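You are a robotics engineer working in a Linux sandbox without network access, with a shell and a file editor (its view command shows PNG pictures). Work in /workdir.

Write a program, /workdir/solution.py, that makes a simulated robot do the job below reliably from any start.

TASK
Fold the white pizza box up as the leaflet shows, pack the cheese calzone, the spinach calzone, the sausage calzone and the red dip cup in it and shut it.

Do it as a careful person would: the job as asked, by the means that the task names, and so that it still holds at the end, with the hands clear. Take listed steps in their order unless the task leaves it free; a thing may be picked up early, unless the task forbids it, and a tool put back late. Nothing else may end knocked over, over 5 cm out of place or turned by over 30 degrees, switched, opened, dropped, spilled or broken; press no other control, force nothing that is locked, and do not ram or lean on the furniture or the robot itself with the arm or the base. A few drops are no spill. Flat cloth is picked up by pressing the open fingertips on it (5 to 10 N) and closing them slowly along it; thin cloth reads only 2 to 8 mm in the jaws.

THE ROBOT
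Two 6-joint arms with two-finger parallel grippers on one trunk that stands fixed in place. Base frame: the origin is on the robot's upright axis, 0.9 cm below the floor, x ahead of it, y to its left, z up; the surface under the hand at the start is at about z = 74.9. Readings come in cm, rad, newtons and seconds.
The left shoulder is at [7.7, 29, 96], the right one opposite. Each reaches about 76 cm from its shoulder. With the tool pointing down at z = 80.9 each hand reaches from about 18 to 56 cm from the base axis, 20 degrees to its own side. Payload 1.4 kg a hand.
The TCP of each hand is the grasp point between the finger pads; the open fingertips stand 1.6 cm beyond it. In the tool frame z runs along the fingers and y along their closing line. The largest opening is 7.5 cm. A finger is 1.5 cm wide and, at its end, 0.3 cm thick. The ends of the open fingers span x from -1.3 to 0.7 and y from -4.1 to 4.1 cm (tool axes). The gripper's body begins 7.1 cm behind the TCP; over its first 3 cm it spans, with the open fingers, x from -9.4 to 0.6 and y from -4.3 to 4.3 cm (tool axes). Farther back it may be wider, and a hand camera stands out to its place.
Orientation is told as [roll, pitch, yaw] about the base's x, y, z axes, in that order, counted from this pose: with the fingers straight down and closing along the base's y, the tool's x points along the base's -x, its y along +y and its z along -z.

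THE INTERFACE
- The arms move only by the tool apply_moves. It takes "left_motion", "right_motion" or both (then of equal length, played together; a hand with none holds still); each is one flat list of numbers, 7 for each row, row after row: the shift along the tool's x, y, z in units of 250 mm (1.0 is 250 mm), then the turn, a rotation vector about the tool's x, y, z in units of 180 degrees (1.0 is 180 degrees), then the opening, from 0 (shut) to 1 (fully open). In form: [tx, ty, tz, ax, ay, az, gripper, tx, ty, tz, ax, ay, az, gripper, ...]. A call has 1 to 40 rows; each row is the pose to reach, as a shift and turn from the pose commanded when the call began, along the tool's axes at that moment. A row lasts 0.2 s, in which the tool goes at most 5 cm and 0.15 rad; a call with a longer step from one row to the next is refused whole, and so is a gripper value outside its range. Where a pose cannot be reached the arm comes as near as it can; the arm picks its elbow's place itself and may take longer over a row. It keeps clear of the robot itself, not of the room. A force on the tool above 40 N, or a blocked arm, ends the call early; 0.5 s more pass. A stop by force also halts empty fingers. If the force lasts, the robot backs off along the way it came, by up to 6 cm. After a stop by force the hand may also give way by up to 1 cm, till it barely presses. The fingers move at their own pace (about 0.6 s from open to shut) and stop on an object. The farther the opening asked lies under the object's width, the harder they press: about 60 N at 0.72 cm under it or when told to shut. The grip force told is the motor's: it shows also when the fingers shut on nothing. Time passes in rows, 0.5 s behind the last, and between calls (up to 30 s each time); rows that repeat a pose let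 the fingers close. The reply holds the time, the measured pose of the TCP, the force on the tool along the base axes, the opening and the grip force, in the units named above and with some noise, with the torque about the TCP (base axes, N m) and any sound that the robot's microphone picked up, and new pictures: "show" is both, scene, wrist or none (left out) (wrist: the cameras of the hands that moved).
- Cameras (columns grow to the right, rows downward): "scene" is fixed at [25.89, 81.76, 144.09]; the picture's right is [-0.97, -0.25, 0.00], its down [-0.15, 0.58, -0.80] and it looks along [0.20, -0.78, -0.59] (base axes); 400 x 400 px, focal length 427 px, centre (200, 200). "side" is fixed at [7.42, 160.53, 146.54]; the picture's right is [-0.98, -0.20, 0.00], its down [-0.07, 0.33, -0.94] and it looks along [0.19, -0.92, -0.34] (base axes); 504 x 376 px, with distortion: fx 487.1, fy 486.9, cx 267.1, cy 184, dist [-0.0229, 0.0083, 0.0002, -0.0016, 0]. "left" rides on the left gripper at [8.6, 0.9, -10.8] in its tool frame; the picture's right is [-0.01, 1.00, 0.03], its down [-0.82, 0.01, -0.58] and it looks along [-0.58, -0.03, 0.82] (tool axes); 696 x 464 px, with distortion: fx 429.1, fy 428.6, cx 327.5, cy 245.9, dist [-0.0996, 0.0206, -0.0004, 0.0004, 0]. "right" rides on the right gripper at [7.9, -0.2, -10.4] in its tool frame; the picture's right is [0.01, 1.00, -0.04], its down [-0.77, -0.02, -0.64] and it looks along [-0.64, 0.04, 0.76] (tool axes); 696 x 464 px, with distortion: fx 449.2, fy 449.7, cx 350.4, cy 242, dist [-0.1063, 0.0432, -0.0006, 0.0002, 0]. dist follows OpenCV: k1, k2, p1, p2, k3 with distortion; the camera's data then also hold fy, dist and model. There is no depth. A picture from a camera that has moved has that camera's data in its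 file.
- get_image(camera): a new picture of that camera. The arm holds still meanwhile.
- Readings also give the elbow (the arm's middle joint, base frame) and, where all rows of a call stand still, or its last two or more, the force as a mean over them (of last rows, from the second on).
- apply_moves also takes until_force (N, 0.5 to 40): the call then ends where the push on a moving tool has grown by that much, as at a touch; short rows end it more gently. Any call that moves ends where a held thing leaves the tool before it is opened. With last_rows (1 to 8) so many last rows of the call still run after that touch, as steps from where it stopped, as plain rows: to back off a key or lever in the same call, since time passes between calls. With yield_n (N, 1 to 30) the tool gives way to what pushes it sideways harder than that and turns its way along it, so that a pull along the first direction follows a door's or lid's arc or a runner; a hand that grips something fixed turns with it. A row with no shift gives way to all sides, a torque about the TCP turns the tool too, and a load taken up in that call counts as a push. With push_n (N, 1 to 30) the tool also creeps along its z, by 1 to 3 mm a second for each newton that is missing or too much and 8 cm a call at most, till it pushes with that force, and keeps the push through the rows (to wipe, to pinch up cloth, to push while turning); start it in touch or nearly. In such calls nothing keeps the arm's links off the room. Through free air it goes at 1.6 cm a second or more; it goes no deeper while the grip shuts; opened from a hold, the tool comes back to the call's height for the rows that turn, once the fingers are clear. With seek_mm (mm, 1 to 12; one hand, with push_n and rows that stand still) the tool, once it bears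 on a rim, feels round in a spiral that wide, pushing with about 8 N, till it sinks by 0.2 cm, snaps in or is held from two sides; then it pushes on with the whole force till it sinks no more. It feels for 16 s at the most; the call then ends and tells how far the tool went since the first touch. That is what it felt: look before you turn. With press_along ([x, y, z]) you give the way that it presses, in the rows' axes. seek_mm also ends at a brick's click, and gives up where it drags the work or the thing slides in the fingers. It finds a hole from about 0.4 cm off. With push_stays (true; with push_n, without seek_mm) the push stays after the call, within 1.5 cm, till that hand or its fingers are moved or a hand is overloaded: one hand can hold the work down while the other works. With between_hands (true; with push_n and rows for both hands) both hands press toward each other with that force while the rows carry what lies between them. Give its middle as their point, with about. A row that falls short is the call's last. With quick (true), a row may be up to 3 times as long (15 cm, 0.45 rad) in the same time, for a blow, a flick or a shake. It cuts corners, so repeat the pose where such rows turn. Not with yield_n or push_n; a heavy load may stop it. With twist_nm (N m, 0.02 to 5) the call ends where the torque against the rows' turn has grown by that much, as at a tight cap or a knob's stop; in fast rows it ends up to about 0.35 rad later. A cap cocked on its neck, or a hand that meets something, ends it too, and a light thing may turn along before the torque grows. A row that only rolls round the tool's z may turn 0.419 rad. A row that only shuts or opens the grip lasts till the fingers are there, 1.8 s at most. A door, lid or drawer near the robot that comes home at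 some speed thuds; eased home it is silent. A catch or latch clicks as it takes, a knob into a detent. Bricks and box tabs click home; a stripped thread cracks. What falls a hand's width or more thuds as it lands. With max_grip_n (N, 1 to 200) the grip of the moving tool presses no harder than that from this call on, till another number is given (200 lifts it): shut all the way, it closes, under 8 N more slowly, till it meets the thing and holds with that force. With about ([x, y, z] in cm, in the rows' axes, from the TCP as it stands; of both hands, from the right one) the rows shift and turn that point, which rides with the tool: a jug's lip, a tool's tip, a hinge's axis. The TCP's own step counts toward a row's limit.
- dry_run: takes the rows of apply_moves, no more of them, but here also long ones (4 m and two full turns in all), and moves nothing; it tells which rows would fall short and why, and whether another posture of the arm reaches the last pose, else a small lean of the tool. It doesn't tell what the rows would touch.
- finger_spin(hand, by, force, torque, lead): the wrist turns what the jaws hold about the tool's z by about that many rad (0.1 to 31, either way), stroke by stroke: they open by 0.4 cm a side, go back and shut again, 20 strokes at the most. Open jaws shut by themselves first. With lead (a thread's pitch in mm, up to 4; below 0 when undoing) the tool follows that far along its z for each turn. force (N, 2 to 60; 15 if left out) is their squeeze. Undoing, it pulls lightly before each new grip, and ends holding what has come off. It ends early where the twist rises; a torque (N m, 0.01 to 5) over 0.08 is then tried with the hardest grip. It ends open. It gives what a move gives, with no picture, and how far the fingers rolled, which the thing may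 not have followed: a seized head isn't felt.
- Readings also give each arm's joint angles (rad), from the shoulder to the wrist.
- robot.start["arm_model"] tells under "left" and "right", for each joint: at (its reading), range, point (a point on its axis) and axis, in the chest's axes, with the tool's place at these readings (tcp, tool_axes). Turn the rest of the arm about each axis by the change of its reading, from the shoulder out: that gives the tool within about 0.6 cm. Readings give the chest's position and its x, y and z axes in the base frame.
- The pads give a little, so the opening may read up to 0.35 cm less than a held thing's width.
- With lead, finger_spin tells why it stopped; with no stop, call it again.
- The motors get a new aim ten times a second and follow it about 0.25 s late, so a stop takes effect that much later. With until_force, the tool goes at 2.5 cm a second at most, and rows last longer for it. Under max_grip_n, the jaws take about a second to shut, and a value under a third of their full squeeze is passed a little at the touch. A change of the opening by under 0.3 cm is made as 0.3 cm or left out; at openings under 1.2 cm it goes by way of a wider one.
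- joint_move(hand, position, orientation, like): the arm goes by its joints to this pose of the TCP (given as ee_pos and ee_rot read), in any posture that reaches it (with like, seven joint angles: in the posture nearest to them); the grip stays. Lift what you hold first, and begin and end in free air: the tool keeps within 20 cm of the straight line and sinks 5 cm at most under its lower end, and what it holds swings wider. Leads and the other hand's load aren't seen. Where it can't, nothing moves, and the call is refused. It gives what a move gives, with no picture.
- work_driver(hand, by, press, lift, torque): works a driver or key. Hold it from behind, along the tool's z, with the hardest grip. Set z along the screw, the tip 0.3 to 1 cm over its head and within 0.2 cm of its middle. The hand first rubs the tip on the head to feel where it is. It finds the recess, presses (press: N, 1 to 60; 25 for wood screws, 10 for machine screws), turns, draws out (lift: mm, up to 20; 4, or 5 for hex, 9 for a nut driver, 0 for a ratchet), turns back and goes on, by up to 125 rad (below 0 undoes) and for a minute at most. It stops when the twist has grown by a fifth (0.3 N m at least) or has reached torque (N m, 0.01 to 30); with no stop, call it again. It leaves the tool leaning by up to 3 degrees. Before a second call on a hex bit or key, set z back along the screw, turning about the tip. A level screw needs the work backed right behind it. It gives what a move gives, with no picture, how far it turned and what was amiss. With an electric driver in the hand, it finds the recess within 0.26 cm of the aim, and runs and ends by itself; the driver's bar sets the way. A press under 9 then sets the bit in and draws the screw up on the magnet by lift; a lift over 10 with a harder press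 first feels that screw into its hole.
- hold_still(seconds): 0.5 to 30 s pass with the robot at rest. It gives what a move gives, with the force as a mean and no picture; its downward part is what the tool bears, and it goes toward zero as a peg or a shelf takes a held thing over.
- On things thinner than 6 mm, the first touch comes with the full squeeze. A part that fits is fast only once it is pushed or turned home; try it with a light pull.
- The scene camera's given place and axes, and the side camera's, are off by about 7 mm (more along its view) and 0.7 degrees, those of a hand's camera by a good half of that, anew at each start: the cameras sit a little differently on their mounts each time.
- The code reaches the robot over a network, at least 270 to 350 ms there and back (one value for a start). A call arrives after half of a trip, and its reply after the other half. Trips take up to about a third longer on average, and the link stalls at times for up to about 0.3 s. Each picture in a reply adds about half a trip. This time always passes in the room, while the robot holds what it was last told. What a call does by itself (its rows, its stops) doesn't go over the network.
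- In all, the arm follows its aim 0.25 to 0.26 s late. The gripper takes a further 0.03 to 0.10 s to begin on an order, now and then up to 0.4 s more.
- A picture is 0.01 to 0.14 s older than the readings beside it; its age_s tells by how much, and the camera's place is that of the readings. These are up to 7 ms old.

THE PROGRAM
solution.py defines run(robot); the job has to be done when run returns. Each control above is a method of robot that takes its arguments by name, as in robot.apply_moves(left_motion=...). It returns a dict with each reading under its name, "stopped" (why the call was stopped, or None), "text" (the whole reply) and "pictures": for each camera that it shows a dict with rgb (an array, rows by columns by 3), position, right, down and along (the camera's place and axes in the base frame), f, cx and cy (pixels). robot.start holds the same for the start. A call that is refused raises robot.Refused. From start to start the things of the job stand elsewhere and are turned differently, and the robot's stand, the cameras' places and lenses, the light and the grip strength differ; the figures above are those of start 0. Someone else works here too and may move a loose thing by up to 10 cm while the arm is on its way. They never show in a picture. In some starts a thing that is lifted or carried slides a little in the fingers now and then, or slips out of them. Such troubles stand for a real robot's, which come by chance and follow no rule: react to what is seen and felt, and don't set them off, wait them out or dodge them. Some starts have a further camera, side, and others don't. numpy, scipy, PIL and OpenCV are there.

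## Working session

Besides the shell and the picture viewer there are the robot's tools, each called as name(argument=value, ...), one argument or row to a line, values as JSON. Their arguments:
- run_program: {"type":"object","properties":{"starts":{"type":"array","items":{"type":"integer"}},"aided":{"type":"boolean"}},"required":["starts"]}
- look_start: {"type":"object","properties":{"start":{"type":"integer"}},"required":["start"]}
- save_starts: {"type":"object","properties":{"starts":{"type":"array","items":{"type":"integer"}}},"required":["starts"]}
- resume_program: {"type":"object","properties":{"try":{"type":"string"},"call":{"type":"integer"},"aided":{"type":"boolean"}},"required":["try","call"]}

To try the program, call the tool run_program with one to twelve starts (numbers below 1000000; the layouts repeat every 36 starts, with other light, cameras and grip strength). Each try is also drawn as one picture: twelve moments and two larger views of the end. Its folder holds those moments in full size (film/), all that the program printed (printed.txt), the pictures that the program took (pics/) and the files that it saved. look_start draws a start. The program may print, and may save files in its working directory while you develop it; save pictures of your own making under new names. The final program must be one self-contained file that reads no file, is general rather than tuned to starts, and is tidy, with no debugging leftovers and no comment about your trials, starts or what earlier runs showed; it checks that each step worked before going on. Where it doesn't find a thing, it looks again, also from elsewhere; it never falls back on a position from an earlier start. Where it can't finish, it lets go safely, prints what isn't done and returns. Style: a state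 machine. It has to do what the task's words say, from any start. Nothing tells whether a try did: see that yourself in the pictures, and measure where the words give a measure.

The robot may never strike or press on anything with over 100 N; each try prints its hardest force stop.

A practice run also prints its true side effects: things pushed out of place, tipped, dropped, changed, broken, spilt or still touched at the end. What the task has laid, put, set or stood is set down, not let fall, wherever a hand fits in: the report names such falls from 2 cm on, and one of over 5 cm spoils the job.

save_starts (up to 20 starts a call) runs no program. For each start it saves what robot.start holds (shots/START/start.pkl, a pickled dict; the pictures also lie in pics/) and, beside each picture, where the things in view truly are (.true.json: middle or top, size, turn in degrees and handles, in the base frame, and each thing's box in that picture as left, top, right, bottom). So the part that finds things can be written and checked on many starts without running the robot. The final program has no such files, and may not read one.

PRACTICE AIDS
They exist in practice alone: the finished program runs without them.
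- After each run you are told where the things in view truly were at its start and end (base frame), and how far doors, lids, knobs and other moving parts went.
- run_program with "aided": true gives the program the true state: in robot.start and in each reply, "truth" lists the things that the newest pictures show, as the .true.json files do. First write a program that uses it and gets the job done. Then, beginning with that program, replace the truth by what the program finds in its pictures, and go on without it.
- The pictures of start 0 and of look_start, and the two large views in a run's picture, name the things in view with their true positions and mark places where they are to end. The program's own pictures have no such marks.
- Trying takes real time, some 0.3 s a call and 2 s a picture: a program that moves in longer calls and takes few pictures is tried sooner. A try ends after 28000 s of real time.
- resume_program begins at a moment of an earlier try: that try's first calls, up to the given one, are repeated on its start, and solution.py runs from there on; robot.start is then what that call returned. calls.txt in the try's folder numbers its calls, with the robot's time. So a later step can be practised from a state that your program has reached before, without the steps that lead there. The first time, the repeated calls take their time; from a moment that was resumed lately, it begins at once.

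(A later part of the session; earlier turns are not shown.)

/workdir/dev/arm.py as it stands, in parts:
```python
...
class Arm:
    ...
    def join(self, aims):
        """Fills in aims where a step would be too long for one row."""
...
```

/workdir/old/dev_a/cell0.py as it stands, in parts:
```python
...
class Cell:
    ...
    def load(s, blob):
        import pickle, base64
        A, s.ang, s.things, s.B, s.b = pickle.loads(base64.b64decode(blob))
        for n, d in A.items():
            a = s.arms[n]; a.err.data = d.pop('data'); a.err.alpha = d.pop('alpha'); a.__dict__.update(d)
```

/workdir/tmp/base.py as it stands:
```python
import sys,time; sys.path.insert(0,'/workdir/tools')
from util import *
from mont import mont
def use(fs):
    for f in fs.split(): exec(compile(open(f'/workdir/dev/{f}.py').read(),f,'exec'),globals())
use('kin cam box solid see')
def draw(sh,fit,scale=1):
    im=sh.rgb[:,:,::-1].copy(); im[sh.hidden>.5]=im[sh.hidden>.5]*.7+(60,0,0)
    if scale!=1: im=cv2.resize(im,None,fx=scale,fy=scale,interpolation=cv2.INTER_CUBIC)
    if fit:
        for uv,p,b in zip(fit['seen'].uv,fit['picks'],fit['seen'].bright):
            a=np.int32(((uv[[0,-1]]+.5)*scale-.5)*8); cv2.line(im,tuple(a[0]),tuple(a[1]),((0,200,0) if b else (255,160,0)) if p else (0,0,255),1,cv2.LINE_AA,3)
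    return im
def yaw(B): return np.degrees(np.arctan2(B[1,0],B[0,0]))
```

```bash
cd /workdir && cat dev/cell.py; cat tools/pk.py tools/sw.py ln
```

```text
class Cell:
    """The robot and what it knows of the things before it."""

    def __init__(self, robot):
        self.robot = robot
        self.arms = {name: Arm(self, name) for name in SIDE}
        self.box = Belief({"scene": Errors(), **{name: arm.err for name, arm in self.arms.items()}})
        self.food, self.edges, self.clicks = [], [], 0
        self.tried = collections.defaultdict(list)
        # Until the leaflet has been seen, the hands keep out of all the room where it may stand.
        self.leaflet = (np.eye(4), (50, -50, 0), (100, 50, 101))
        self.take(robot.start)
        self.mounts = {shot.camera: shot.mount for shot in self.fresh}

    @property
    def B(self):
        return self.box.B

    @property
    def ang(self):
        return self.box.angles

    @property
    def table(self):
        return self.B[2, 3] - CARD / 2

    def call(self, control, **arguments):
        return self.take(getattr(self.robot, control)(**arguments))

    def take(self, reply):
        for arm in self.arms.values():
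            arm.update(reply)
        self.clicks += str(reply.get("heard")).count("click")
        self.fresh = [self.shot(p, c) for c, p in (reply.get("pictures") or {}).items() if c in self.box.errors]
        return reply

    def shot(self, picture, camera):
        shot = Shot(picture, camera, self.arms[camera].read if camera in SIDE else None)
        self.box.place(shot)
        for name, arm in self.arms.items():
            shot.hide(np.vstack([arm.spheres(), moved(arm.pose(), arm.burden)]), 0.4 if name == camera else 1.0)
        shot.hide_block(*TRUNK[0])
        return shot

    def snap(self, camera):
        self.call("get_image", camera=camera)
        return self.fresh[0]

    def study(self, shots=None):
        """Learns from the pictures that agree with the box as it is known; tells whether none disagreed."""
        return min(self.box.study(shot)[1] for shot in shots or self.fresh) >= 0

    def weigh(self, shots, T=None, guess=None):
        """The evidence of these pictures, and the sum of their verdicts, for the box lying about at T or for a guess."""
        trial = copy.deepcopy(self.box)
        trial.assume(guess or {})
        if T is not None:
            trial.B = T
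            trial.loosen(2, 3)
        return np.sum([trial.study(copy.copy(shot)) for shot in shots], 0)

    def find_box(self, shots, span, turn):
        """Searches one picture after the other for the box, till most of them agree on a place."""
        lids = [{}] + [SHUT, {"back": 10, "lid": 0}] * int(self.ang["back"] > 12)
        trials = [(*self.weigh(shots, self.B, lid), self.B, lid, shots) for lid in lids]
        for k, shot in enumerate(shots):
            if k and max(trials, key=lambda t: t[0])[1] > 0.6 * len(shots):
                break
            self.box.place(shot)
            order = shots[k:] + shots[:k]
            trials += [(*self.weigh(order, T, lid), T, lid, order)
                       for lid in lids for T in search_box(shot, self.B, {**self.ang, **lid}, span, turn)]
        evidence, _, T, lid, order = max(trials, key=lambda t: t[0])
        if evidence < 50:
            raise Fault("the box is not in sight")
        self.box.assume(lid)
        self.shift_box(T)
        self.study(order)

    def shift_box(self, T):
        """Takes note that the box, with what lies in it, has come to about this pose."""
        for food in filter(self.in_box, self.food):
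            food.put(T @ inv(self.B) @ food.pose(0))
        self.box.B = T
        self.box.loosen(2, 3.5)

    def in_box(self, food):
        return np.abs(food.within(self.B)).max() < 10

    def on_lid(self, food):
        return (np.abs(food.within(self.B) - (0, 24)) < (10, 14)).all()

    def on_blank(self, food):
        return self.in_box(food) or self.on_lid(food)

    def confirm_box(self):
        """Makes sure by the fresh pictures that the box still lies where the work was planned."""
        before, shots = self.B, self.fresh
        if not self.study():
            shots = [self.snap("scene")] + [s for s in shots if s.camera in SIDE]
            others = [T for T in search_box(shots[0], before, self.ang, 12.5, 30) if apart(T, before)[0] > 2]
            if any(self.weigh(shots, T)[0] > self.weigh(shots, before)[0] for T in others):
                raise Fault("the box has moved")
            self.box.loosen(1.5, 3)
            self.study(shots)
        if apart(before, self.B)[0] > 3.5:
            raise Fault("the box has moved")

    def inspect(self, shots, names):
        """Measures these creases anew, and any other whose panel does not show where it should."""
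        box, before = self.box, dict(self.ang)
        box.assume()
        for name in NAMES[1:]:
            if name in names or sum(fit["support"][name] for fit in map(box.fit, shots) if fit) < -4:
                options = guesses("front" if box.latched and name in LATCHED else name)
                # A latched front has no angles to adjust, so it cannot gain from stray edges as the others do.
                box.assume(max([{}] + options, key=lambda guess: self.weigh(shots, guess=guess)[0] + 3 * (not guess)
                               + 70 * (guess is LATCHED)))
        if max((box.study(shot)[1] for shot in shots), default=0) < 1:
            box.assume(before)
            raise Fault("the box does not look as it should")

    def map(self, shot):
        raised = [b for b in box_blocks(self.B, self.ang).values() if b[0][2, 2] < 0.95]
        self.box.place(shot)
        return Map(shot, self.table, raised + [self.leaflet])

    def watch(self, shots=None):
        """Keeps track of the food by these pictures."""
        for view in map(self.map, shots or self.fresh):
            self.food = [f for f in self.food if not view.lacks(f)]
            for new in view.food():
                old = min((f for f in self.food if f.kind == new.kind), key=new.off, default=None)
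                if not old or old.off(new) > 2.5 + max(old.doubt, new.doubt):
                    self.food += [new] * bool(self.inland(np.r_[new.place, 0]) > -4)
                    continue
                old.score += new.score
                if new.doubt < old.doubt or old.off(new) > 1 + 2.5 * new.doubt:
                    old.place, old.yaw, old.doubt = new.place, new.yaw, new.doubt
        self.food.sort(key=lambda f: -f.score)
        self.food = [f for kind, n in WANTED.items() for f in [g for g in self.food if g.kind == kind][:n]]

    def food_missing(self):
        return len(self.food) < sum(WANTED.values())

    def inland(self, P):
        """How far points lie inside the table's edges."""
        return np.min([apply(inv(T), P)[..., 0] for T in self.edges], 0)

    def fixed(self):
        return TRUNK + [self.leaflet]

    def things(self):
        food = [(f.pose(self.table), (-4, -2.5, 0), (4, 2.5, 2.5)) for f in self.food]
        return food + list(box_blocks(self.B, self.ang).values())

    def without(self, food):
        """The cell as it would be without this piece of food."""
        cell = copy.copy(self)
        cell.food = [f for f in self.food if f is not food]
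        return cell

    def gauge(self, arm, width):
        """A function that tells how far the arm, at given joint angles, stays from everything."""
        blocks = Blocks(self.fixed() + self.things())
        other = arm.other.spheres()[SPARSE]

        def gap(q):
            S = arm_spheres(arm.chain, q, width)
            own = np.linalg.norm(S[..., -17:-16, :3] - S[..., -15:-3, :3], axis=-1) - S[..., -15:-3, 3] - 2
            laden = np.concatenate([S, moved(arm.chain.fk(q), arm.burden)], -2)
            return np.min([blocks.gap(laden), lowest(laden) - self.table,
                           gap_between(S[..., SPARSE, :], other) - 2, own.min(-1)], 0)

        return gap

    def park(self, *arms):
        for arm in arms:
            s = SIDE[arm.name]
            T = pose_of([27, 44 * s, 97], [0, -0.15, 0.5 * s])
            if apart(arm.pose(), T)[0] > 3:
                arm.go(T, 7.5)
"""python3 tools/pk.py RUN a b : raw hand z, width, force, rows"""
import pickle,glob,sys,numpy as np
d=sorted(glob.glob(f'/workdir/runs/{sys.argv[1]}*'))[0]; L=pickle.load(open(d+'/log.pkl','rb'))
f=lambda v,n=1:','.join(f'{x:.{n}f}' for x in v)
for e in L:
    o=e['out']
    if int(sys.argv[2])<=e['n']<=int(sys.argv[3]):
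        for h in [k[:-7] for k in e['kw'] if 'motion' in k]:
            print(e['n'],h[0],'<'.join(e['tag'].split('<')[:2])[:16],len(e['kw'][h+'_motion'])//7,f(o[h+'_ee_pos'],2),f(np.degrees(o[h+'_ee_rot']),0),'F',f(o[h+'_contact_force'],0),f"w{o[h+'_grip_width']} g{o[h+'_gripper_force']:.1f}",e['kw'].get('max_grip_n',''),(o['stopped'] or '')[11:55],o.get('heard') or '')
"""python3 tools/sw.py RUN a b panel: outer fingertip in the believed crease frame"""
import pickle,glob,sys,numpy as np,zlib
for m in 'head kin cam box solid see'.split(): exec(open(f'/workdir/dev/{m}.py').read())
TRUE=eval(open('/workdir/dev/dev.py').read().split('TRUE = ')[1].split('}')[0]+'}')
d=sorted(glob.glob(f'/workdir/runs/{sys.argv[1]}*'))[0]; L=pickle.load(open(d+'/log.pkl','rb')); tru={}; b=None; name=sys.argv[4]
ch={h:Chain(h,pickle.load(open('/workdir/shots/18/start.pkl','rb'))['arm_model'][h]) for h in SIDE}; er={h:Errors(ch[h]) for h in SIDE}; st=None
f=lambda v,n=1:','.join(f'{x:.{n}f}' for x in v)
for e in L:
    o=e['out']
    for t in o.get('truth',[]):
        n=t['name'].replace('white pizza box ','')
        if n=='white pizza box': b=level(*t['centre'][:2],t['yaw'],t['centre'][2]); tilt=t['tilt']
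        else: tru[TRUE.get(n,n.split()[0])]=t
    if st and int(sys.argv[2])<=e['n']<=int(sys.argv[3]) and any(k in e['tag'] for k in ('stand_up','feel','swing','line<work','touch_down')):
        A,E,K=pickle.loads(zlib.decompress(st))[:3]
        for h in [k[:-7] for k in e['kw'] if 'motion' in k][:1]:
            er[h].weights=E[h]; H=K['B']@crease(name); T=inv(H)@er[h].true(pose_of(o[h+'_ee_pos'],o[h+'_ee_rot']))@A[h]['offset']; M=inv(b0@crease(name))@b@crease(name)
            sp=np.array([0.6 if T[2,0]<0 else -0.6,3.75*np.sign(T[0,1]),1.55]); F=H[:3,:3].T@o[h+'_contact_force']
            print(e['n'],'<'.join(x[:5] for x in e['tag'].split('<')[1:3]),f(apply(T,sp)[::2]),f'r{np.degrees(np.arcsin(T[0,2])):.0f}','F',f(F[::2],0),f'b{apply(M,(0,apply(T,sp)[1],0))[0]:.1f}',f't{tilt}'*(tilt>0),f"{tru[name]['now']:.0f}" if name in tru else '-')
    if 'state' in e: st=e['state']; b0=b
#!/bin/bash
# ./ln RUN [grep] : notes
for d in /workdir/runs/$1*; do echo "== ${d##*/}"; grep -E "${2:-.}" $d/notes.txt | cut -c1-${3:-190}; done
```

```bash
cd /workdir && ./ln 088 'Carry|FAULT|Rake' 200
```

```text
== 088_start1
[585] 567 Carry cup [ 30. -40.] r(260,0,-10,0,0,29) v0.96 to [5.1 5.5]-30 w5.47 d[-0.1 -0.3  0.1] seen [5.2 5.6] 0.5 true [5.2 5.5 1.5] 0
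[601] 585 Carry calzone [31. 39.] l(0,0,0,0,0,2) v0.85 to [ 5.1 -3.1]90 w4.72 d[-0.   0.   0.1] seen [ 5.3 -2.9] 0.2 true [ 5.1 -3.1  1.2] 0
[621] 601 Carry calzone [ 60. -38.] r(0,-14,-40,0,0,2) v0.57 to [-5.1  3.3]-90 w4.84 d[ 0.1 -0.  -0. ] seen [-5.3  3.4] 0.3 true [-4.7  3.5  1.2] 0
[632] 621 Rake spi [69. 30.] l(160,17,1.5,51,150,270) v1.58 true [69. 30.] 45.0 [52. 36.] 45.0
[649] 632 Carry calzone [52. 36.] l(0,0,-5,0,0,1) v0.77 to [-3.1 -5. ]180 w4.91 d[-0.1  0.   0.1] seen [-3.3 -4.8] 0.2 true [-3.1 -4.9  1.2] 0
== 088_start10
[669] 654 Carry calzone [42. 50.] l(0,7,0,0,0,4) v0.79 to [3.1 5.5]180 w5.06 d[-0.1 -0.   0.1] seen [2.7 5.9] 0.5 true [3.  6.  1.2] 0
[690] 669 Carry cup [ 58. -22.] r(80,0,-45,0,0,5) v0.60 to [-5.1 -5. ]150 w5.48 d[-0.  -0.2 -0.2] seen [-4.9 -4.7] 0.3 true [-4.6 -4.5  1.5] 0
[712] 690 Carry calzone [ 43. -36.] r(180,0,0,0,0,3) v0.70 to [ 0. 21.]90 w4.75 d[0.  0.  0.1] seen [-0.3 21.2] 0.2 true [-0.5 21.6  1.2] 0
[735] 712 Carry calzone [43. -7.] l(0,0,-20,0,0,3) v0.77 to [-5.1  3.3]90 w4.73 d[ 0.2 -0.   0.2] seen [-5.7  2.9] 0.5 true [-5.4  3.2  1.2] 0
[745] 735 Rake sau [75. 36.] l(180,17,1.5,58,180,270) v1.41 true [75. 35.] -80.0 [57. 35.] -80.0
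[754] 745 Carry calzone [56. 35.] l(180,0,0,-5,0,1) v0.75 to [ 5.1 -3.1]-90 seen [-12.6 -21.5] 0.2 true [-13.3 -21.1   0.9] 0
[754] FAULT PACK left arm: stopped in row 4 (left hand): the held thing left the tool; the commanded pose is now the measured o
[774] 766 Carry calzone [57. 36.] l(180,0,0,-5,0,1) v0.75 to [ 5.1 -3.1]-90 seen [-13.6 -21.3] 0.2 true [-14.5 -21.2   0.9] 0
[774] FAULT PACK left arm: stopped in row 2 (left hand): the held thing left the tool; the commanded pose is now the measured o
[794] 786 Carry calzone [58. 36.] l(180,7,10,-5,0,1) v0.63 to [ 5.1 -3.1]-90 seen [-15.1 -21.5] 0.2 true [-15.5 -21.5   0.9] 0
[794] FAULT PACK left arm: stopped in row 4 (left hand): the held thing left the tool; the commanded pose is now the measured o
== 088_start13
[696] 679 Carry cup [ 51. -42.] r(40,0,-15,0,0,24) v0.87 to [5.1 5.5]180 w5.45 d[0.  0.  0.1] seen [4.7 5.5] 0.2 true [5.1 5.7 1.5] 0
[716] 696 Carry calzone [57. 43.] l(0,-7,-30,0,0,2) v0.71 to [ 5.1 -3.1]90 w4.78 d[ 0.1 -0.  -0.1] seen [ 5.1 -3.7] 0.2 true [ 5.1 -3.6  1.2] 0
[734] 716 Carry calzone [ 63. -51.] r(0,-14,-40,0,0,2) v0.57 to [-5.1  3.3]-90 w4.85 d[ 0. -0.  0.] seen [-5.3  3. ] 0.3 true [-5.   2.8  1.2] 0
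[736] 734 Rake che [24. 35.] l(300,11,1.5,30,0,90) v1.34 true [25. 34.] -105.0 [25. 34.] -105.0
[744] 736 Rake che [23. 34.] l(0,11,1.5,42,330,90) v1.34 true [25. 34.] -105.0 [37. 34.] -105.0
[762] 744 Carry calzone [35. 34.] l(180,0,-5,0,0,0) v0.77 to [-3.1 -5. ]0 w4.7 d[-0.   0.   0.1] seen [-3. -5.] 1.0 true [-2.6 -5.3  1.2] 0
== 088_start16
[581] 570 Carry calzone [43. 61.] l(0,0,-10,0,0,4) v0.86 to [3.1 5.5]180 w5.07 d[-0.1  0.  -0.2] seen [  4.3 -39.3] 0.2 true [  3.8 -38.7   0.9] 0
[581] FAULT PACK left arm: stopped in row 1 (left hand): the held thing left the tool; the commanded pose is now the measured o
[602] 593 Carry calzone [43. 60.] l(0,0,-10,0,1.2,4) v0.74 to [3.1 5.5]180 w4.8 d[-0.1 -0.   0.1] seen [  3.8 -39.3] 0.2 true [ -1.  -33.2   0.9] 0
[602] FAULT PACK left arm: stopped in row 10 (left hand): the held thing left the tool; the commanded pose is now the measured 
[629] 613 Carry calzone [48. 54.] l(0,0,-15,0,1.2,4) v0.72 to [3.1 5.5]180 w4.65 d[-0.2 -0.   0.2] seen [3.6 5.5] 0.4 true [3.5 5.5 1.2] 0
[647] 629 Carry calzone [20. 53.] l(0,14,20,0,0,2) v0.70 to [ 5.1 -3.1]90 w4.71 d[-0.2 -0.   0.1] seen [ 4.7 -3.4] 0.2 true [ 4.7 -3.4  1.2] 0
[663] 647 Carry cup [ 39. -31.] r(20,0,0,0,0,21) v0.70 to [ 0. 25.]-90 w5.37 d[0.  0.  0.3] seen [ 0.  25.1] 0.2 true [ 0.4 25.4  1.5] 0
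[679] 663 Carry cup [44. -4.] l(300,0,-25,0,0,22) v0.90 to [-5.1  5.3]-150 w5.46 d[-0.2  0.3 -0.1] seen [-5.   4.7] 0.2 true [-5.3  4.9  1.5] 0
[688] 679 Carry calzone [ 50. -26.] r(180,0,-5,0,0,15) v0.68 to [ 0. 25.]90 seen [-6.4 46.6] 0.2 true [-5.8 46.9  0.9] 0
[688] FAULT PACK right arm: stopped in row 5 (right hand): the held thing left the tool; the commanded pose is now the measured
== 088_start2
[79] 64 Carry calzone [41. 35.] l(0,0,0,0,0,1) v0.77 to [ 22.5 -32.3]166 w4.73 d[-0.1  0.   0.2] seen [ 22.  -31.9] 0.4 true [ 21.9 -31.7   0.9] 0
[594] 576 Carry calzone [42. 42.] l(0,7,0,0,0,4) v0.82 to [3.1 5.5]180 w4.87 d[-0.  -0.   0.1] seen [3.4 5.6] 0.4 true [3.7 5.7 1.2] 0
[612] 594 Carry calzone [62. 39.] l(0,-7,-35,0,0,2) v0.67 to [ 5.1 -3.1]90 w4.82 d[-0.1  0.  -0. ] seen [ 5.  -3.1] 0.4 true [ 5.1 -3.   1.2] 0
[633] 612 Carry calzone [ 68. -35.] r(180,0,-45,0,0,15) v0.40 to [ 0. 25.]90 w4.82 d[-0.1  0.   0.1] seen [ 0.  25.1] 0.5 true [ 0.2 25.   1.2] 0
[652] 633 Carry calzone [ 41. -11.] l(0,7,-25,0,0,1) v0.65 to [-3.1 -5. ]180 w4.87 d[-0.2 -0.   0. ] seen [-3.  -5.4] 0.2 true [-3.  -5.4  1.2] 0
[663] 652 Rake red [ 71. -43.] r(180,17,1.5,58,180,60) v1.67 true [ 71. -43.] -67.0 [ 53. -43.] -66.0
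[681] 663 Carry cup [ 54. -42.] r(20,0,-35,0,0,11) v0.69 to [-5.1  5.3]-120 w5.49 d[-0.4 -0.1 -0.1] seen [-5.   5.5] 0.2 true [-5.   5.4  1.4] 0
== 088_start21
[581] 559 Carry cup [ 59. -48.] r(340,0,-30,0,0,28) v0.80 to [5.1 5.5]-60 w5.46 d[-0.1  0.1 -0. ] seen [4.9 5.6] 0.3 true [5.3 5.9 1.5] 0
[596] 581 Carry calzone [47. 40.] l(0,0,0,0,0,2) v0.85 to [ 5.1 -3.1]90 w4.89 d[-0.1 -0.   0.1] seen [ 5.1 -2.7] 0.5 true [ 5.1 -3.1  1.2] 0
[618] 596 Carry calzone [ 33. -42.] r(180,0,0,0,0,3) v0.70 to [ 0. 21.]90 w4.89 d[ 0.2 -0.   0.1] seen [ 0.5 21.1] 0.6 true [ 0.4 21.8  1.2] 0
[634] 618 Carry calzone [41. -6.] l(0,0,-15,0,0,1) v0.73 to [-3.1 -5. ]180 w4.73 d[-0.2  0.  -0.2] seen [-2.9 -4.7] 0.6 true [-2.8 -4.7  1.2] 0
[644] 634 Rake che [72. 37.] l(180,17,1.5,58,150,270) v1.46 true [72. 36.] -106.0 [54. 36.] -106.0
[661] 644 Carry calzone [54. 36.] l(180,0,-10,0,0,0) v0.81 to [-5.1  3.3]-90 w4.71 d[ 0.1 -0.   0.1] seen [-5.6  2.9] 0.6 true [-5.2  3.2  1.2] 0
== 088_start27
[86] 70 Carry cup [ 38. -25.] r(320,0,0,0,0,0) v0.96 to [-34.1 -36.9]-34 w5.35 d[ 0.1 -0.1 -0. ] seen [-34.1 -37. ] 0.2 true [-34.  -36.1   1.1] 0
[544] 528 Carry cup [ 39. -45.] r(300,0,0,0,0,4) v1.00 to [-5.1 -5. ]120 w5.44 d[ 0.  -0.   0.2] seen [-5.2 -4.8] 0.2 true [-5.1 -4.8  1.4] 0
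[553] 544 Carry calzone [ 55. -38.] r(0,0,0,5,0,5) v0.75 to [-5.1  3.3]90 seen [  7.  -24.4] 0.2 true [  7.4 -23.5   0.9] 0
[553] FAULT PACK right arm: stopped in row 4 (right hand): the held thing left the tool; the commanded pose is now the measured
[581] 566 Carry calzone [ 55. -39.] r(0,0,0,5,0,5) v0.75 to [-5.1  3.3]90 w4.91 d[-0.1  0.  -0. ] seen [-5.2  3.4] 0.2 true [-5.2  3.   1.2] 0
[597] 581 Carry calzone [44. 45.] l(180,0,-45,0,1.2,2) v0.54 to [3.1 5.5]180 w4.68 d[ 0.  0. -0.] seen [3.8 5.7] 0.3 true [3.7 5.7 1.2] 0
[606] 597 Rake che [74. 37.] l(180,17,0.3,58,180,270) v1.46 true [74. 38.] -131.0 [56. 37.] -131.0
[622] 606 Carry calzone [56. 36.] l(180,0,-15,0,0,15) v0.64 to [ 0. 25.]90 w4.91 d[ 0.3 -0.  -0.2] seen [-0.1 24.7] 0.6 true [ 0.3 25.4  1.2] 0
[638] 622 Carry calzone [44.  9.] r(0,0,-25,-5,0,0) v0.65 to [ 5.1 -3.1]90 w4.81 d[-0.1  0.  -0.1] seen [ 5.5 -4. ] 0.4 true [ 5.1 -3.9  1.2] 0
== 088_start31
[256] 249 Rake che [24. 36.] l(20,6,1.5,42,330,60) v1.30 true [26. 36.] -81.0 [33. 38.] -81.0
[272] 256 Carry calzone [32. 38.] l(180,0,0,0,0,1) v0.85 to [ 11.6 -29.2]3 w4.73 d[0.  0.  0.2] seen [ 11.7 -29.5] 0.5 true [ 12.2 -29.4   0.9] 0
[555] 537 Carry calzone [50. 44.] l(180,0,-5,0,0,6) v0.73 to [-5.1  3.3]-90 w4.89 d[ 0.2 -0.   0. ] seen [-5.   3.3] 0.5 true [-4.9  3.   1.2] 0
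[571] 555 Carry calzone [32. 45.] l(180,14,0,0,0,5) v0.82 to [3.1 5.5]-0 w4.99 d[0.1 0.  0.1] seen [3.4 5.3] 0.5 true [3.8 5.7 1.2] 0
[594] 571 Carry cup [ 63. -50.] r(0,0,-40,0,0,21) v0.54 to [ 0. 25.]-90 w5.38 d[0.  0.  0.2] seen [-0.3 25.6] 0.2 true [ 0.1 25.9  1.4] 0
[613] 594 Carry cup [ 44. -11.] l(340,0,-30,0,0,8) v0.88 to [-5.1 -5. ]-120 w5.43 d[-0.2  0.1 -0.1] seen [-5.4 -5.2] 0.2 true [-4.8 -5.   1.4] 0
[623] 613 Rake spi [ 64. -23.] r(220,17,1.5,42,210,300) v1.50 true [ 65. -23.] 101.0 [ 52. -35.] 101.0
[645] 623 Carry calzone [ 51. -35.] r(180,0,0,0,0,15) v0.70 to [ 0. 25.]90 w4.91 d[-0.3 -0.   0.2] seen [ 0.1 24.7] 0.3 true [-0.1 25.   1.2] 0
[667] 645 Carry calzone [ 44. -10.] l(0,0,-30,0,0,0) v0.64 to [ 5.1 -3.1]90 w4.89 d[-0.1 -0.  -0. ] seen [ 4.8 -3.5] 0.2 true [ 5.1 -3.4  1.2] 0
== 088_start5
[294] 279 Carry cup [ 42. -28.] r(20,0,0,0,0,1) v0.98 to [-16.5  54.3]132 w5.41 d[-0. -0.  0.] seen [-16.4  54.6] 0.2 true [-16.9  54.4   1.1] 0
[580] 562 Carry calzone [51. 43.] l(180,0,-10,0,0,6) v0.71 to [-5.1  3.3]-90 w4.9 d[0.1 0.  0. ] seen [-5.4  2.9] 0.6 true [-5.   2.9  1.2] 0
[600] 580 Carry cup [ 45. -39.] r(340,0,-15,0,0,26) v0.90 to [5.1 5.5]-120 w5.41 d[ 0.  -0.   0.1] seen [4.3 5. ] 0.2 true [4.8 5.  1.5] 0
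[612] 600 Carry calzone [ 38. -45.] r(180,0,-30,0,1.2,2) v0.52 to [ 5.1 -3.1]90 w4.59 d[0.1 0.  0.2] seen [ 4.  60.8] 0.7 true [-7.4 15.1  1.2] 0
[612] FAULT PACK right arm: stopped in row 28 (right hand): the held thing left the tool; the commanded pose is now the measure
[638] 625 Carry calzone [24. 43.] l(180,14,25,-5,0,3) v0.04 to [ 5.1 -3.1]-90 seen [  3.3 -20.3] 0.2 true [  3.7 -19.9   0.9] 0
[638] FAULT PACK left arm: stopped in row 4 (left hand): the held thing left the tool; the commanded pose is now the measured o
[671] 661 Carry calzone [24. 44.] l(180,7,25,-5,0,3) v0.05 to [ 5.1 -3.1]-90 seen [  3.7 -19.8] 0.4 true [  3.9 -19.3   0.9] 0
[671] FAULT PACK left arm: stopped in row 4 (left hand): the held thing left the tool; the commanded pose is now the measured o
== 088_start6
[119] 102 Carry calzone [55. 15.] l(0,0,-40,0,0,5) v0.24 to [ -1.5 -36.2]146 w4.9 d[-0.1 -0.   0.2] seen [ -2.2 -36.1] 0.4 true [ -1.6 -36.3   0.8] 0
[138] 119 Carry calzone [40. 21.] r(0,0,-40,0,0,9) v0.04 to [ 0. 21.]-90 w4.86 d[-0.4 -0.  -0.1] seen [ 0.4 21.2] 0.2 true [ 0.1 20.9  1.1] 0
[154] 138 Carry calzone [ 36. -30.] r(0,0,-5,0,0,0) v0.69 to [-20.   34.8]-124 w4.71 d[-0.  -0.  -0.1] seen [-19.5  35.1] 0.2 true [-19.6  35.4   0.8] 0
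[643] 623 Carry calzone [ 47. -51.] r(0,0,-20,0,0,4) v0.62 to [3.1 5.5]180 w4.71 d[-0.3  0.  -0. ] seen [3.2 5.7] 0.4 true [3.9 5.8 1.1] 0
[662] 643 Carry calzone [ 46. -64.] r(180,14,-40,0,0,2) v0.58 to [ 5.1 -3.1]90 w4.86 d[-0.2 -0.1  0.1] seen [ 5.  -3.6] 0.3 true [ 5.6 -3.3  1.1] 0
[679] 662 Carry calzone [63. 21.] l(0,7,-30,5,0,1) v0.37 to [-3.1 -5. ]180 w4.9 d[-0.2 -0.  -0.1] seen [-2.9 -5.2] 0.4 true [-3.7 -5.   1.1] 0
[691] 679 Carry cup [ 26. -59.] r(340,0,-30,0,0,0) v0.59 to [-5.1  5.3]-90 seen [15.2 73.2] 1.3 true [10.7 69.3  1.1] 0
[691] FAULT PACK the cup is not between the fingers
[719] 704 Carry cup [ 32. -55.] r(20,0,-35,0,0,11) v0.67 to [-5.1  5.3]-120 w5.4 d[-0. -0.  0.] seen [-5.1  5. ] 0.2 true [-5.1  4.8  1.4] 0
== 088_start8
[43] 35 Rake che [23. 37.] l(320,6,1.5,42,330,90) v1.21 true [24. 37.] 95.0 [29. 33.] 95.0
[95] 86 Carry calzone [29. 33.] l(180,0,0,0,0,33) v0.20 to [0. 3.]-90 seen [  0.3 -26.8] 0.2 true [ -0.6 -26.9   0.8] 0
[95] FAULT SIDES left arm: stopped in row 5 (left hand): the held thing left the tool; the commanded pose is now the measured o
[132] 118 Carry calzone [29. 33.] l(0,0,0,0,0,27) v0.20 to [0. 3.]90 w4.92 d[0.  0.  0.2] seen [0.1 3. ] 0.4 true [-0.1  2.7  1.1] 0
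[149] 132 Carry calzone [28.  3.] r(180,0,0,0,0,5) v0.78 to [-15.7  44.4]92 w4.75 d[-0.  0. -0.] seen [-15.8  45.2] 0.2 true [-16.3  45.    0.8] 0
[668] 649 Carry cup [ 16. -53.] r(0,0,-15,0,0,27) v0.69 to [5.1 5.5]-90 w5.45 d[-0.1  0.   0.1] seen [5.3 6.5] 0.4 true [5.1 6.3 1.4] 0
[688] 668 Carry calzone [ 40. -56.] r(0,-14,-40,0,0,4) v0.57 to [-5.1  3.3]-90 w5.05 d[ 0.1 -0.   0.1] seen [-5.   3.6] 0.3 true [-4.8  3.7  1.1] 0
[707] 688 Carry calzone [ 42. -40.] r(0,0,-30,0,-1.2,3) v0.52 to [ 5.1 -3.1]-90 w4.55 d[-0.1 -0.  -0. ] seen [ 4.3 -3.1] 0.3 true [ 5.  -3.1  1.1] 0
[723] 707 Carry calzone [60. 16.] l(0,14,-25,5,0,1) v0.16 to [-3.1 -5. ]180 w4.88 d[-0.1 -0.  -0.1] seen [-2.5 -4.9] 0.2 true [-2.8 -4.7  1.1] 0
== 088_start9
[28] FAULT SIDES right arm: stopped in row 6 (right hand): the force on the tool passed its limit at 40 N (the readings are fro
[109] 95 Carry calzone [29. 38.] l(180,0,0,0,0,1) v0.97 to [  7.3 -35. ]9 w4.9 d[-0.1  0.   0.1] seen [  7.2 -35.4] 0.2 true [  7.4 -35.1   0.9] 0
[212] FAULT EARS left arm: stopped in row 20 (left hand): the force on the tool passed its limit at 40 N (the readings are from
[646] 630 Carry calzone [42. 48.] l(180,0,0,0,0,5) v0.75 to [3.1 5.5]-0 w4.73 d[0.  0.  0.1] seen [3.3 5.5] 0.3 true [3.6 5.4 1.2] 0
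[663] 646 Carry calzone [31. 52.] l(180,0,0,0,0,3) v0.85 to [ 5.1 -3.1]-90 w4.9 d[-0.  -0.   0.1] seen [ 5.1 -3.2] 0.3 true [ 5.  -3.6  1.2] 0
[686] 663 Carry calzone [ 48. -48.] r(180,-14,-40,0,0,3) v0.42 to [-5.1  3.3]90 w4.84 d[-0.   0.   0.1] seen [-5.   3.1] 0.4 true [-4.9  3.3  1.2] 0
[707] 686 Carry cup [ 33. -34.] r(40,0,0,0,0,21) v0.70 to [ 0. 25.]-90 w5.34 d[-0. -0.  0.] seen [ 0.2 25.3] 0.2 true [ 0.  25.2  1.5] 0
[726] 707 Carry cup [ 43. -10.] l(320,0,-25,0,0,9) v0.88 to [-5.1 -5. ]-90 w5.39 d[ 0.1 -0.1 -0. ] seen [-5.3 -4.9] 0.2 true [-5.2 -4.7  1.5] 0
[830] FAULT SHUT the box has moved
```

```bash
cd /workdir && export OMP_NUM_THREADS=1; python3 tools/pk.py 088_start10 746 754; echo; python3 tools/pk.py 088_start10 770 774; echo; python3 tools/pk.py 088_start27 548 553; echo;  python3 tools/pk.py 088_start16 574 581; echo; python3 tools/pk.py 088_start16 597 602; echo; python3 tools/pk.py 088_start16 683 688; echo; python3 tools/pk.py 088_start8 90 95; echo; python3 tools/pk.py 088_start5 604 612
```

```text
746 l go<carry 32 56.89,32.60,86.08 -7,3,103 F -8,-2,-2 w7.5 g0.0   
747 l line<pick 7 57.00,35.89,80.18 -7,3,105 F 1,-0,2 w7.5 g0.0   
748 l settle<pick 2 56.99,36.06,80.13 -7,3,106 F -8,-2,1 w7.5 g0.0   
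749 l line<pick 6 57.11,36.10,77.40 -7,3,106 F 1,-0,2 w7.5 g0.0   
750 l line<touch_down 3 57.15,36.12,76.68 -7,3,106 F 1,0,2 w7.5 g0.0   
751 l bear<touch_down 3 57.08,36.22,76.58 -7,4,106 F -3,-1,7 w7.49 g0.0   
752 l line<pick 9 56.97,35.95,76.97 -7,3,106 F -1,0,2 w7.5 g0.1   
753 l pick<carry 11 57.38,36.04,77.54 -8,4,106 F 2,2,6 w4.46 g6.5 4  
754 l line<pick 5 57.25,36.06,79.98 -8,4,106 F -1,-0,-0 w1.56 g0.2  row 4 (left hand): the held thing left the t 

770 l line<touch_down 3 57.85,36.24,76.63 -7,3,105 F 1,1,4 w7.5 g0.1   
771 l bear<touch_down 3 57.81,36.33,76.53 -7,3,105 F 2,-0,8 w7.49 g0.1   
772 l line<pick 10 58.03,36.17,76.90 -7,3,105 F 1,0,2 w7.5 g0.1   
773 l pick<carry 11 58.48,36.20,77.59 -8,3,106 F 1,1,3 w4.33 g2.7 4  
774 l line<pick 5 58.28,36.10,78.36 -8,4,106 F -2,-2,3 w1.46 g0.5  row 2 (left hand): the held thing left the t 

548 r line<pick 6 54.98,-38.31,77.05 6,-0,-85 F 0,0,3 w7.5 g0.1   
549 r line<touch_down 3 55.00,-38.32,76.55 6,-0,-85 F 0,0,5 w7.5 g0.1   
550 r bear<touch_down 3 54.96,-38.36,76.47 6,-0,-85 F 3,-1,8 w7.5 g0.0   
551 r line<pick 10 54.89,-38.21,77.04 6,0,-85 F -1,1,2 w7.5 g0.0   
552 r pick<carry 11 55.04,-38.14,77.31 7,0,-85 F -3,1,0 w4.6 g3.1 4  
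553 r line<pick 5 55.24,-38.13,79.60 7,0,-85 F 0,0,-1 w2.35 g0.1  row 4 (right hand): the held thing left the  

574 l settle<pick 2 43.82,61.03,80.31 3,-10,-10 F -6,-5,-0 w7.5 g0.1   
575 l line<pick 6 43.72,60.92,77.40 2,-10,-10 F 2,0,2 w7.5 g0.0   
576 l line<touch_down 3 43.68,60.92,76.83 3,-10,-10 F 1,1,5 w7.5 g0.1   
577 l bear<touch_down 3 43.65,60.89,76.78 3,-10,-10 F -2,-1,5 w7.5 g0.1   
578 l line<pick 9 43.50,60.82,76.98 3,-10,-10 F -2,-3,1 w7.5 g0.1   
579 l pick<carry 11 43.58,60.79,77.01 3,-10,-10 F 2,2,0 w4.89 g3.5 4  
580 l line<pick 6 43.71,60.77,79.77 2,-9,-10 F -0,-2,-3 w5.07 g1.0   
581 l go<bring 30 43.89,60.83,80.35 3,-10,-11 F 0,1,0 w2.73 g0.2  row 1 (left hand): the held thing left the t 

597 l line<touch_down 3 45.02,60.58,76.83 3,-10,-13 F 0,1,4 w7.5 g0.0   
598 l bear<touch_down 3 44.98,60.60,76.75 3,-10,-13 F 3,3,8 w7.5 g0.1   
599 l line<pick 9 44.99,60.46,77.10 3,-10,-13 F -0,-1,2 w7.5 g0.0   
600 l pick<carry 11 45.00,60.58,77.24 3,-10,-13 F -0,0,1 w4.8 g3.2 4  
601 l line<pick 5 44.92,60.42,79.69 2,-9,-13 F 0,0,-3 w4.8 g2.6   
602 l go<bring 31 49.58,47.78,87.88 2,-9,-11 F 1,0,0 w1.8 g0.2  row 10 (left hand): the held thing left the  

683 r line<pick 6 50.71,-25.51,77.52 -1,-8,30 F 0,0,1 w7.47 g0.0   
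684 r line<touch_down 3 50.83,-25.48,76.70 -1,-8,30 F 0,-0,2 w7.47 g0.0   
685 r bear<touch_down 3 50.76,-25.49,76.47 -1,-8,30 F 3,-0,7 w7.47 g0.0   
686 r line<pick 9 50.63,-25.50,76.95 -1,-8,30 F 1,0,2 w7.47 g0.0   
687 r pick<carry 11 50.71,-25.58,77.08 -1,-9,30 F 3,1,1 w4.71 g5.6 4  
688 r line<pick 5 50.73,-25.59,79.58 -1,-8,30 F 1,0,1 w2.67 g0.0  row 5 (right hand): the held thing left the  

90 l line<pick 5 30.22,32.36,77.00 3,2,-92 F -0,-1,3 w7.49 g0.0   
91 l line<touch_down 3 30.22,32.34,76.64 3,2,-92 F 0,-2,12 w7.49 g0.0   
92 l bear<touch_down 3 30.21,32.34,76.66 3,2,-92 F 0,-2,10 w7.49 g0.0   
93 l line<pick 10 30.23,32.28,77.18 3,2,-92 F -1,0,2 w7.49 g0.1   
94 l pick<carry 11 30.26,32.24,77.25 3,2,-92 F 1,0,0 w4.92 g3.6 4  
95 l line<pick 5 30.18,32.33,80.08 3,2,-92 F -1,0,-0 w2.84 g0.1  row 5 (left hand): the held thing left the t 

604 r settle<pick 2 37.87,-44.71,80.89 -1,-35,-56 F 0,0,2 w7.51 g0.0   
605 r settle<pick 2 37.44,-44.52,80.72 -1,-35,-56 F 3,-1,-3 w7.51 g0.0   
606 r line<pick 6 37.64,-44.57,78.13 -1,-35,-56 F 0,2,3 w7.51 g0.0   
607 r line<touch_down 3 37.63,-44.53,77.27 -1,-35,-56 F 0,1,4 w7.51 g0.0   
608 r bear<touch_down 3 37.61,-44.48,77.22 -1,-35,-56 F 1,1,8 w7.51 g0.1   
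609 r line<pick 10 37.55,-44.57,77.75 -1,-35,-56 F 0,0,2 w7.51 g0.0   
610 r pick<carry 11 37.61,-44.61,77.87 -1,-35,-55 F -1,0,-0 w4.59 g6.4 4  
611 r line<pick 5 37.53,-44.43,80.48 -2,-34,-55 F 1,0,-5 w4.59 g6.9   
612 r go<bring 31 37.39,18.79,84.64 -6,-32,94 F 1,0,0 w1.67 g0.1  row 28 (right hand): the held thing left the 
```

```bash
cd /workdir && ls runs/088_start16* && cat > tools/gs.py <<'E'
import pickle,glob,sys,numpy as np
for d in sorted(glob.glob(f'/workdir/runs/{sys.argv[1]}*')):
    L=pickle.load(open(d+'/log.pkl','rb')); out=[]
    for i,e in enumerate(L):
        if e['kw'].get('max_grip_n') in (4,4.5,5) and 'pick' in e['tag']:
            h=[k[:-7] for k in e['kw'] if 'motion' in k][0]; s=f"{e['n']}:dz{e['out'][h+'_ee_pos'][2]-L[i-1]['out'][h+'_ee_pos'][2]:.1f}"
            for x in L[i:i+4]:
                if not any(t in x['tag'] for t in ('pick','bring','put')): break
                s+=f" {x['out'][h+'_grip_width']:.2f}/{x['out'][h+'_gripper_force']:.1f}"+'!'*bool(x['out']['stopped'])
            out.append(s)
    print(d.split('/')[-1]); print('\n'.join('   '+s for s in out))
E
python3 tools/gs.py 088
```

```text
calls.txt
cases.pkl
film
film.png
log.pkl
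notes.txt
pics
printed.txt
solution.py
088_start1
   576:dz0.0 5.47/3.6 5.47/4.0 5.45/3.2 5.45/3.5
   595:dz0.1 4.72/5.0 4.72/5.6 4.72/5.6 4.72/5.3
   611:dz0.1 4.84/6.1 4.84/6.1 4.84/6.2 4.84/6.1
   643:dz0.0 4.91/3.0 4.91/2.9 4.91/3.0 4.91/2.9
088_start10
   663:dz0.0 5.06/2.4 5.06/2.5 5.06/3.2 5.06/3.0
   679:dz-0.0 5.48/3.3 5.48/3.8 5.48/3.0 5.48/3.2
   703:dz0.1 4.75/6.0 4.75/6.0 4.75/6.1 4.75/6.0
   726:dz0.2 4.73/5.8 4.73/5.8 4.73/6.2 4.73/5.6
   753:dz0.6 4.46/6.5 1.56/0.2!
   773:dz0.7 4.33/2.7 1.46/0.5!
   793:dz0.5 4.42/4.4 2.16/0.1!
088_start13
   690:dz0.1 5.45/3.3 5.45/3.8 5.45/2.9 5.45/3.7
   709:dz0.1 4.80/4.7 4.78/4.3 4.78/4.8 4.78/4.7
   725:dz0.2 4.85/5.9 4.85/5.4 4.85/5.7 4.85/5.5
   755:dz0.1 4.70/5.4 4.70/5.3 4.70/5.0 4.70/5.0
088_start16
   579:dz0.0 4.89/3.5 5.07/1.0 2.73/0.2!
   600:dz0.1 4.80/3.2 4.80/2.6 1.80/0.2!
   620:dz0.1 4.65/4.6 4.65/4.4 4.65/4.0 4.65/4.0
   641:dz0.1 4.68/8.8 4.71/7.7 4.71/7.3 4.71/7.9
   656:dz0.1 5.37/4.7 5.37/4.7 5.37/4.9 5.37/4.7
   671:dz0.1 5.46/3.4 5.46/3.2 5.46/2.5 5.46/3.3
   687:dz0.1 4.71/5.6 2.67/0.0!Traceback (most recent call last):
  File "/workdir/tools/gs.py", line 9, in <module>
    s+=f" {x['out'][h+'_grip_width']:.2f}/{x['out'][h+'_gripper_force']:.1f}"+'!'*bool(x['out']['stopped'])
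           ~~~~~~~~^^^^^^^^^^^^^^^^^
KeyError: 'left_grip_width'
```

```bash
cd /workdir && sed -i "s/if not any(t in x\['tag'\] for t in ('pick','bring','put')): break/if not any(t in x['tag'] for t in ('pick','bring','put')) or h+'_grip_width' not in x['out']: break/" tools/gs.py && python3 tools/gs.py 088 | awk '{printf "%s ", $1; if (NF>1) printf "%s %s %s", $2,$3,$NF; printf "\n"}' | tail -n +27 | paste -sd' ' | fold -w 4000; cat runs/088_start16*/printed.txt | head; grep -il dent runs/*/*.txt | head
```

```text
088_start2  72:dz0.1 4.73/5.1 4.73/5.8 4.73/6.1 587:dz0.1 4.84/5.6 4.87/6.2 4.82/3.7 605:dz0.1 4.82/4.6 4.82/5.1 4.82/4.0 625:dz0.1 4.82/4.6 4.82/4.5 4.82/4.6 644:dz-0.0 4.87/5.6 4.87/5.3 4.87/5.0 672:dz-0.0 5.49/3.6 5.49/4.3 5.49/3.8 088_start21  571:dz0.1 5.46/3.3 5.46/3.1 5.46/2.2 590:dz0.1 4.89/3.4 4.89/3.6 4.89/2.7 607:dz0.1 4.89/2.7 4.89/3.0 4.89/3.2 627:dz0.0 4.73/4.7 4.73/5.0 4.73/4.8 654:dz-0.0 4.71/5.2 4.71/5.2 4.71/5.1 088_start27  79:dz0.1 5.35/6.5 5.35/5.8 5.35/5.5 538:dz0.1 5.44/1.9 5.44/2.9 5.44/2.9 552:dz0.3 4.60/3.1 2.35/0.1! 2.35/0.1! 575:dz0.0 4.91/3.2 4.91/3.2 4.91/3.2 589:dz0.1 4.68/4.4 4.68/4.7 4.68/4.1 616:dz0.1 4.91/3.8 4.91/3.1 4.91/3.3 630:dz0.1 4.81/4.8 4.81/4.2 4.81/4.5 088_start31  264:dz0.1 4.73/5.5 4.73/5.5 4.73/5.1 547:dz0.1 4.89/3.2 4.89/3.5 4.89/4.1 564:dz0.1 4.99/5.3 4.99/4.7 4.99/4.2 586:dz0.2 5.38/5.3 5.38/4.6 5.38/5.6 605:dz0.2 5.43/3.4 5.43/3.2 5.43/3.0 636:dz0.1 4.91/3.9 4.91/2.1 4.91/2.9 657:dz0.0 4.89/3.7 4.89/3.2 4.89/3.1 088_start5  288:dz0.1 5.41/7.3 5.41/6.9 5.41/6.8 573:dz0.1 4.90/4.0 4.90/3.3 4.90/3.1 591:dz0.1 5.41/5.8 5.41/5.9 5.41/6.2 610:dz0.1 4.59/6.4 4.59/6.9 1.67/0.1! 637:dz0.2 4.62/3.2 2.69/0.1! 2.69/0.1! 670:dz0.1 4.76/3.4 2.82/0.0! 2.82/0.0! 088_start6  110:dz0.1 4.90/3.5 4.90/3.3 4.90/2.9 131:dz0.2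 4.86/4.3 4.86/4.2 4.86/3.7 147:dz0.0 4.71/6.5 4.71/5.7 4.71/5.8 634:dz0.1 4.71/5.9 4.71/5.8 4.71/6.0 654:dz0.0 4.86/5.7 4.86/5.8 4.83/4.5 671:dz0.1 4.90/3.7 4.90/2.6 4.90/3.4 690:dz0.4 3.50/0.1 0.00/0.1 0.00/0.1 711:dz0.0 5.40/7.1 5.40/7.1 5.40/6.3 088_start8  94:dz0.1 4.92/3.6 2.84/0.1! 2.84/0.1! 125:dz0.0 4.92/3.4 4.92/3.1 4.92/4.0 142:dz0.1 4.75/6.1 4.75/5.2 4.75/6.1 658:dz0.1 5.45/2.4 5.45/3.1 5.45/2.4 677:dz0.1 5.05/3.8 5.05/2.7 5.05/2.8 697:dz0.0 4.52/14.6 4.55/7.4 4.55/7.5 716:dz0.1 4.88/5.3 4.88/5.5 4.88/5.2 088_start9  103:dz0.0 4.90/2.5 4.90/2.8 4.90/2.7 640:dz0.1 4.70/4.5 4.73/4.0 4.73/4.7 657:dz0.0 4.90/3.1 4.90/3.1 4.90/3.1 676:dz0.1 4.84/4.1 4.84/3.9 4.84/3.6 700:dz0.1 5.34/6.8 5.34/6.9 5.34/6.3 718:dz0.1 5.39/5.2 5.39/5.0 5.39/5.2
[701] END PACK faults 3 cpu 182
runs/021_start0/printed.txt
```

```bash
cd /workdir && export OMP_NUM_THREADS=1; grep -i dent runs/021_start0/printed.txt | head -3 | cut -c1-200; cat tools/rp.py | head -40; sed -n '/\[5[0-9][0-9]\]/,$p' runs/088_start5/notes.txt | cut -c1-200 | tail -22
```

```text
ValueError: zero-size array to reduction operation maximum which has no identity
"""replay helpers: J=at(RUN,n) gives the job with the state saved at or before n; shots(n) pictures of call n"""
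import pickle,glob,sys,types
for m in 'head kin cam box solid see things arm cell plan folds lid pack job dev'.split(): exec(open(f'/workdir/dev/{m}.py').read())
def out(n):
    o=dict(L[n-L[0]['n']]['out']) if L[1]['n']==L[0]['n']+1 else dict(next(e for e in L if e['n']==n)['out'])
    o['pictures']={c:{**p,'rgb':cv2.imdecode(p['png'],1)[:,:,::-1].copy()} for c,p in o['pictures'].items()}; return o
def at(run,n):
    global L,R,J
    L=pickle.load(open(sorted(glob.glob(f'/workdir/runs/{run}*'))[0]+'/log.pkl','rb'))
    R=Logged(types.SimpleNamespace(start=out(L[0]['n']),Refused=KeyError)); J=Job(R)
    loads(J,[e for e in L if 'state' in e and e['n']<=n][-1]['state'])
    for e in L:
        if e['n']<=n: R._add('x',{}, {**e['out'],'pictures':{}})
    return J
def shots(n): J.cell.take(out(n)); return J.cell.fresh
def draw(shot,fit):
    im=shot.rgb[:,:,::-1].copy()
    for uv,p in zip(fit['seen'].uv,fit['picks']):
        for q in uv[::2]: cv2.circle(im,tuple(int(round(v)) for v in q),1,(0,200,0) if p else (0,0,255),-1)
    return im
[518] 485 Sweep w+ l(20,-1,-3,-20) r(0,34,42,90,225) v0.43 sw85/5 m-0.1,0.1 sw185/13 ^172 w+=103(105) | 42.7 14.5 180 e0.4,-0.0,0
[535] 518 Pinch flap r(0,-1,-4,46)  v0.94 ^46 flap=20(21) | 42.6 14.9 180 e0.6,0.1,0
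[562] 535 Sweep flap r(0,-1,0,-20) l(0,18,30,0,225) v0.85 sw92/5 m-0,-0 sw157/4 ^155 flap=82(81) | 42.8 15.1 179 e0.4,-0.1,1
[580] 562 Carry calzone [51. 43.] l(180,0,-10,0,0,6) v0.71 to [-5.1  3.3]-90 w4.9 d[0.1 0.  0. ] seen [-5.4  2.9] 0.6 true [-5.   2.9  1.2] 0
[600] 580 Carry cup [ 45. -39.] r(340,0,-15,0,0,26) v0.90 to [5.1 5.5]-120 w5.41 d[ 0.  -0.   0.1] seen [4.3 5. ] 0.2 true [4.8 5.  1.5] 0
[612] 600 Carry calzone [ 38. -45.] r(180,0,-30,0,1.2,2) v0.52 to [ 5.1 -3.1]90 w4.59 d[0.1 0.  0.2] seen [ 4.  60.8] 0.7 true [-7.4 15.1  1.2] 0
[612] FAULT PACK right arm: stopped in row 28 (right hand): the held thing left the tool; the commanded pose is now the measure
[625] RECOVER [32.3 24.5 75.3] 194 ([32.6, 24.5, 75.0], -166.0) inland 14.7 ca[39. 23.] ca[24. 43.] ca[43. 12.] cu[29. 18.]
[638] 625 Carry calzone [24. 43.] l(180,14,25,-5,0,3) v0.04 to [ 5.1 -3.1]-90 seen [  3.3 -20.3] 0.2 true [  3.7 -19.9   0.9] 0
[638] FAULT PACK left arm: stopped in row 4 (left hand): the held thing left the tool; the commanded pose is now the measured o
[650]   MISREAD w-=97(106)
[650] RECOVER [32.2 24.6 75.3] 194 ([32.6, 24.5, 75.0], -166.0) inland 14.6 ca[39. 23.] ca[43. 12.] cu[29. 19.]
[661] FIND_FOOD [32.2 24.6 75.3] 194 ([32.6, 24.5, 75.0], -166.0) inland 14.6 ca[39. 23.] ca[43. 12.] ca[24. 44.] cu[29. 19.]
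[671] 661 Carry calzone [24. 44.] l(180,7,25,-5,0,3) v0.05 to [ 5.1 -3.1]-90 seen [  3.7 -19.8] 0.4 true [  3.9 -19.3   0.9] 0
[671] FAULT PACK left arm: stopped in row 4 (left hand): the held thing left the tool; the commanded pose is now the measured o
[683]   MISREAD w-=97(106)
[683] RECOVER [32.2 24.6 75.3] 194 ([32.6, 24.5, 75.0], -166.0) inland 14.6 ca[39. 23.] ca[43. 12.] cu[29. 19.]
[683] END PACK faults 3 cpu 153
```

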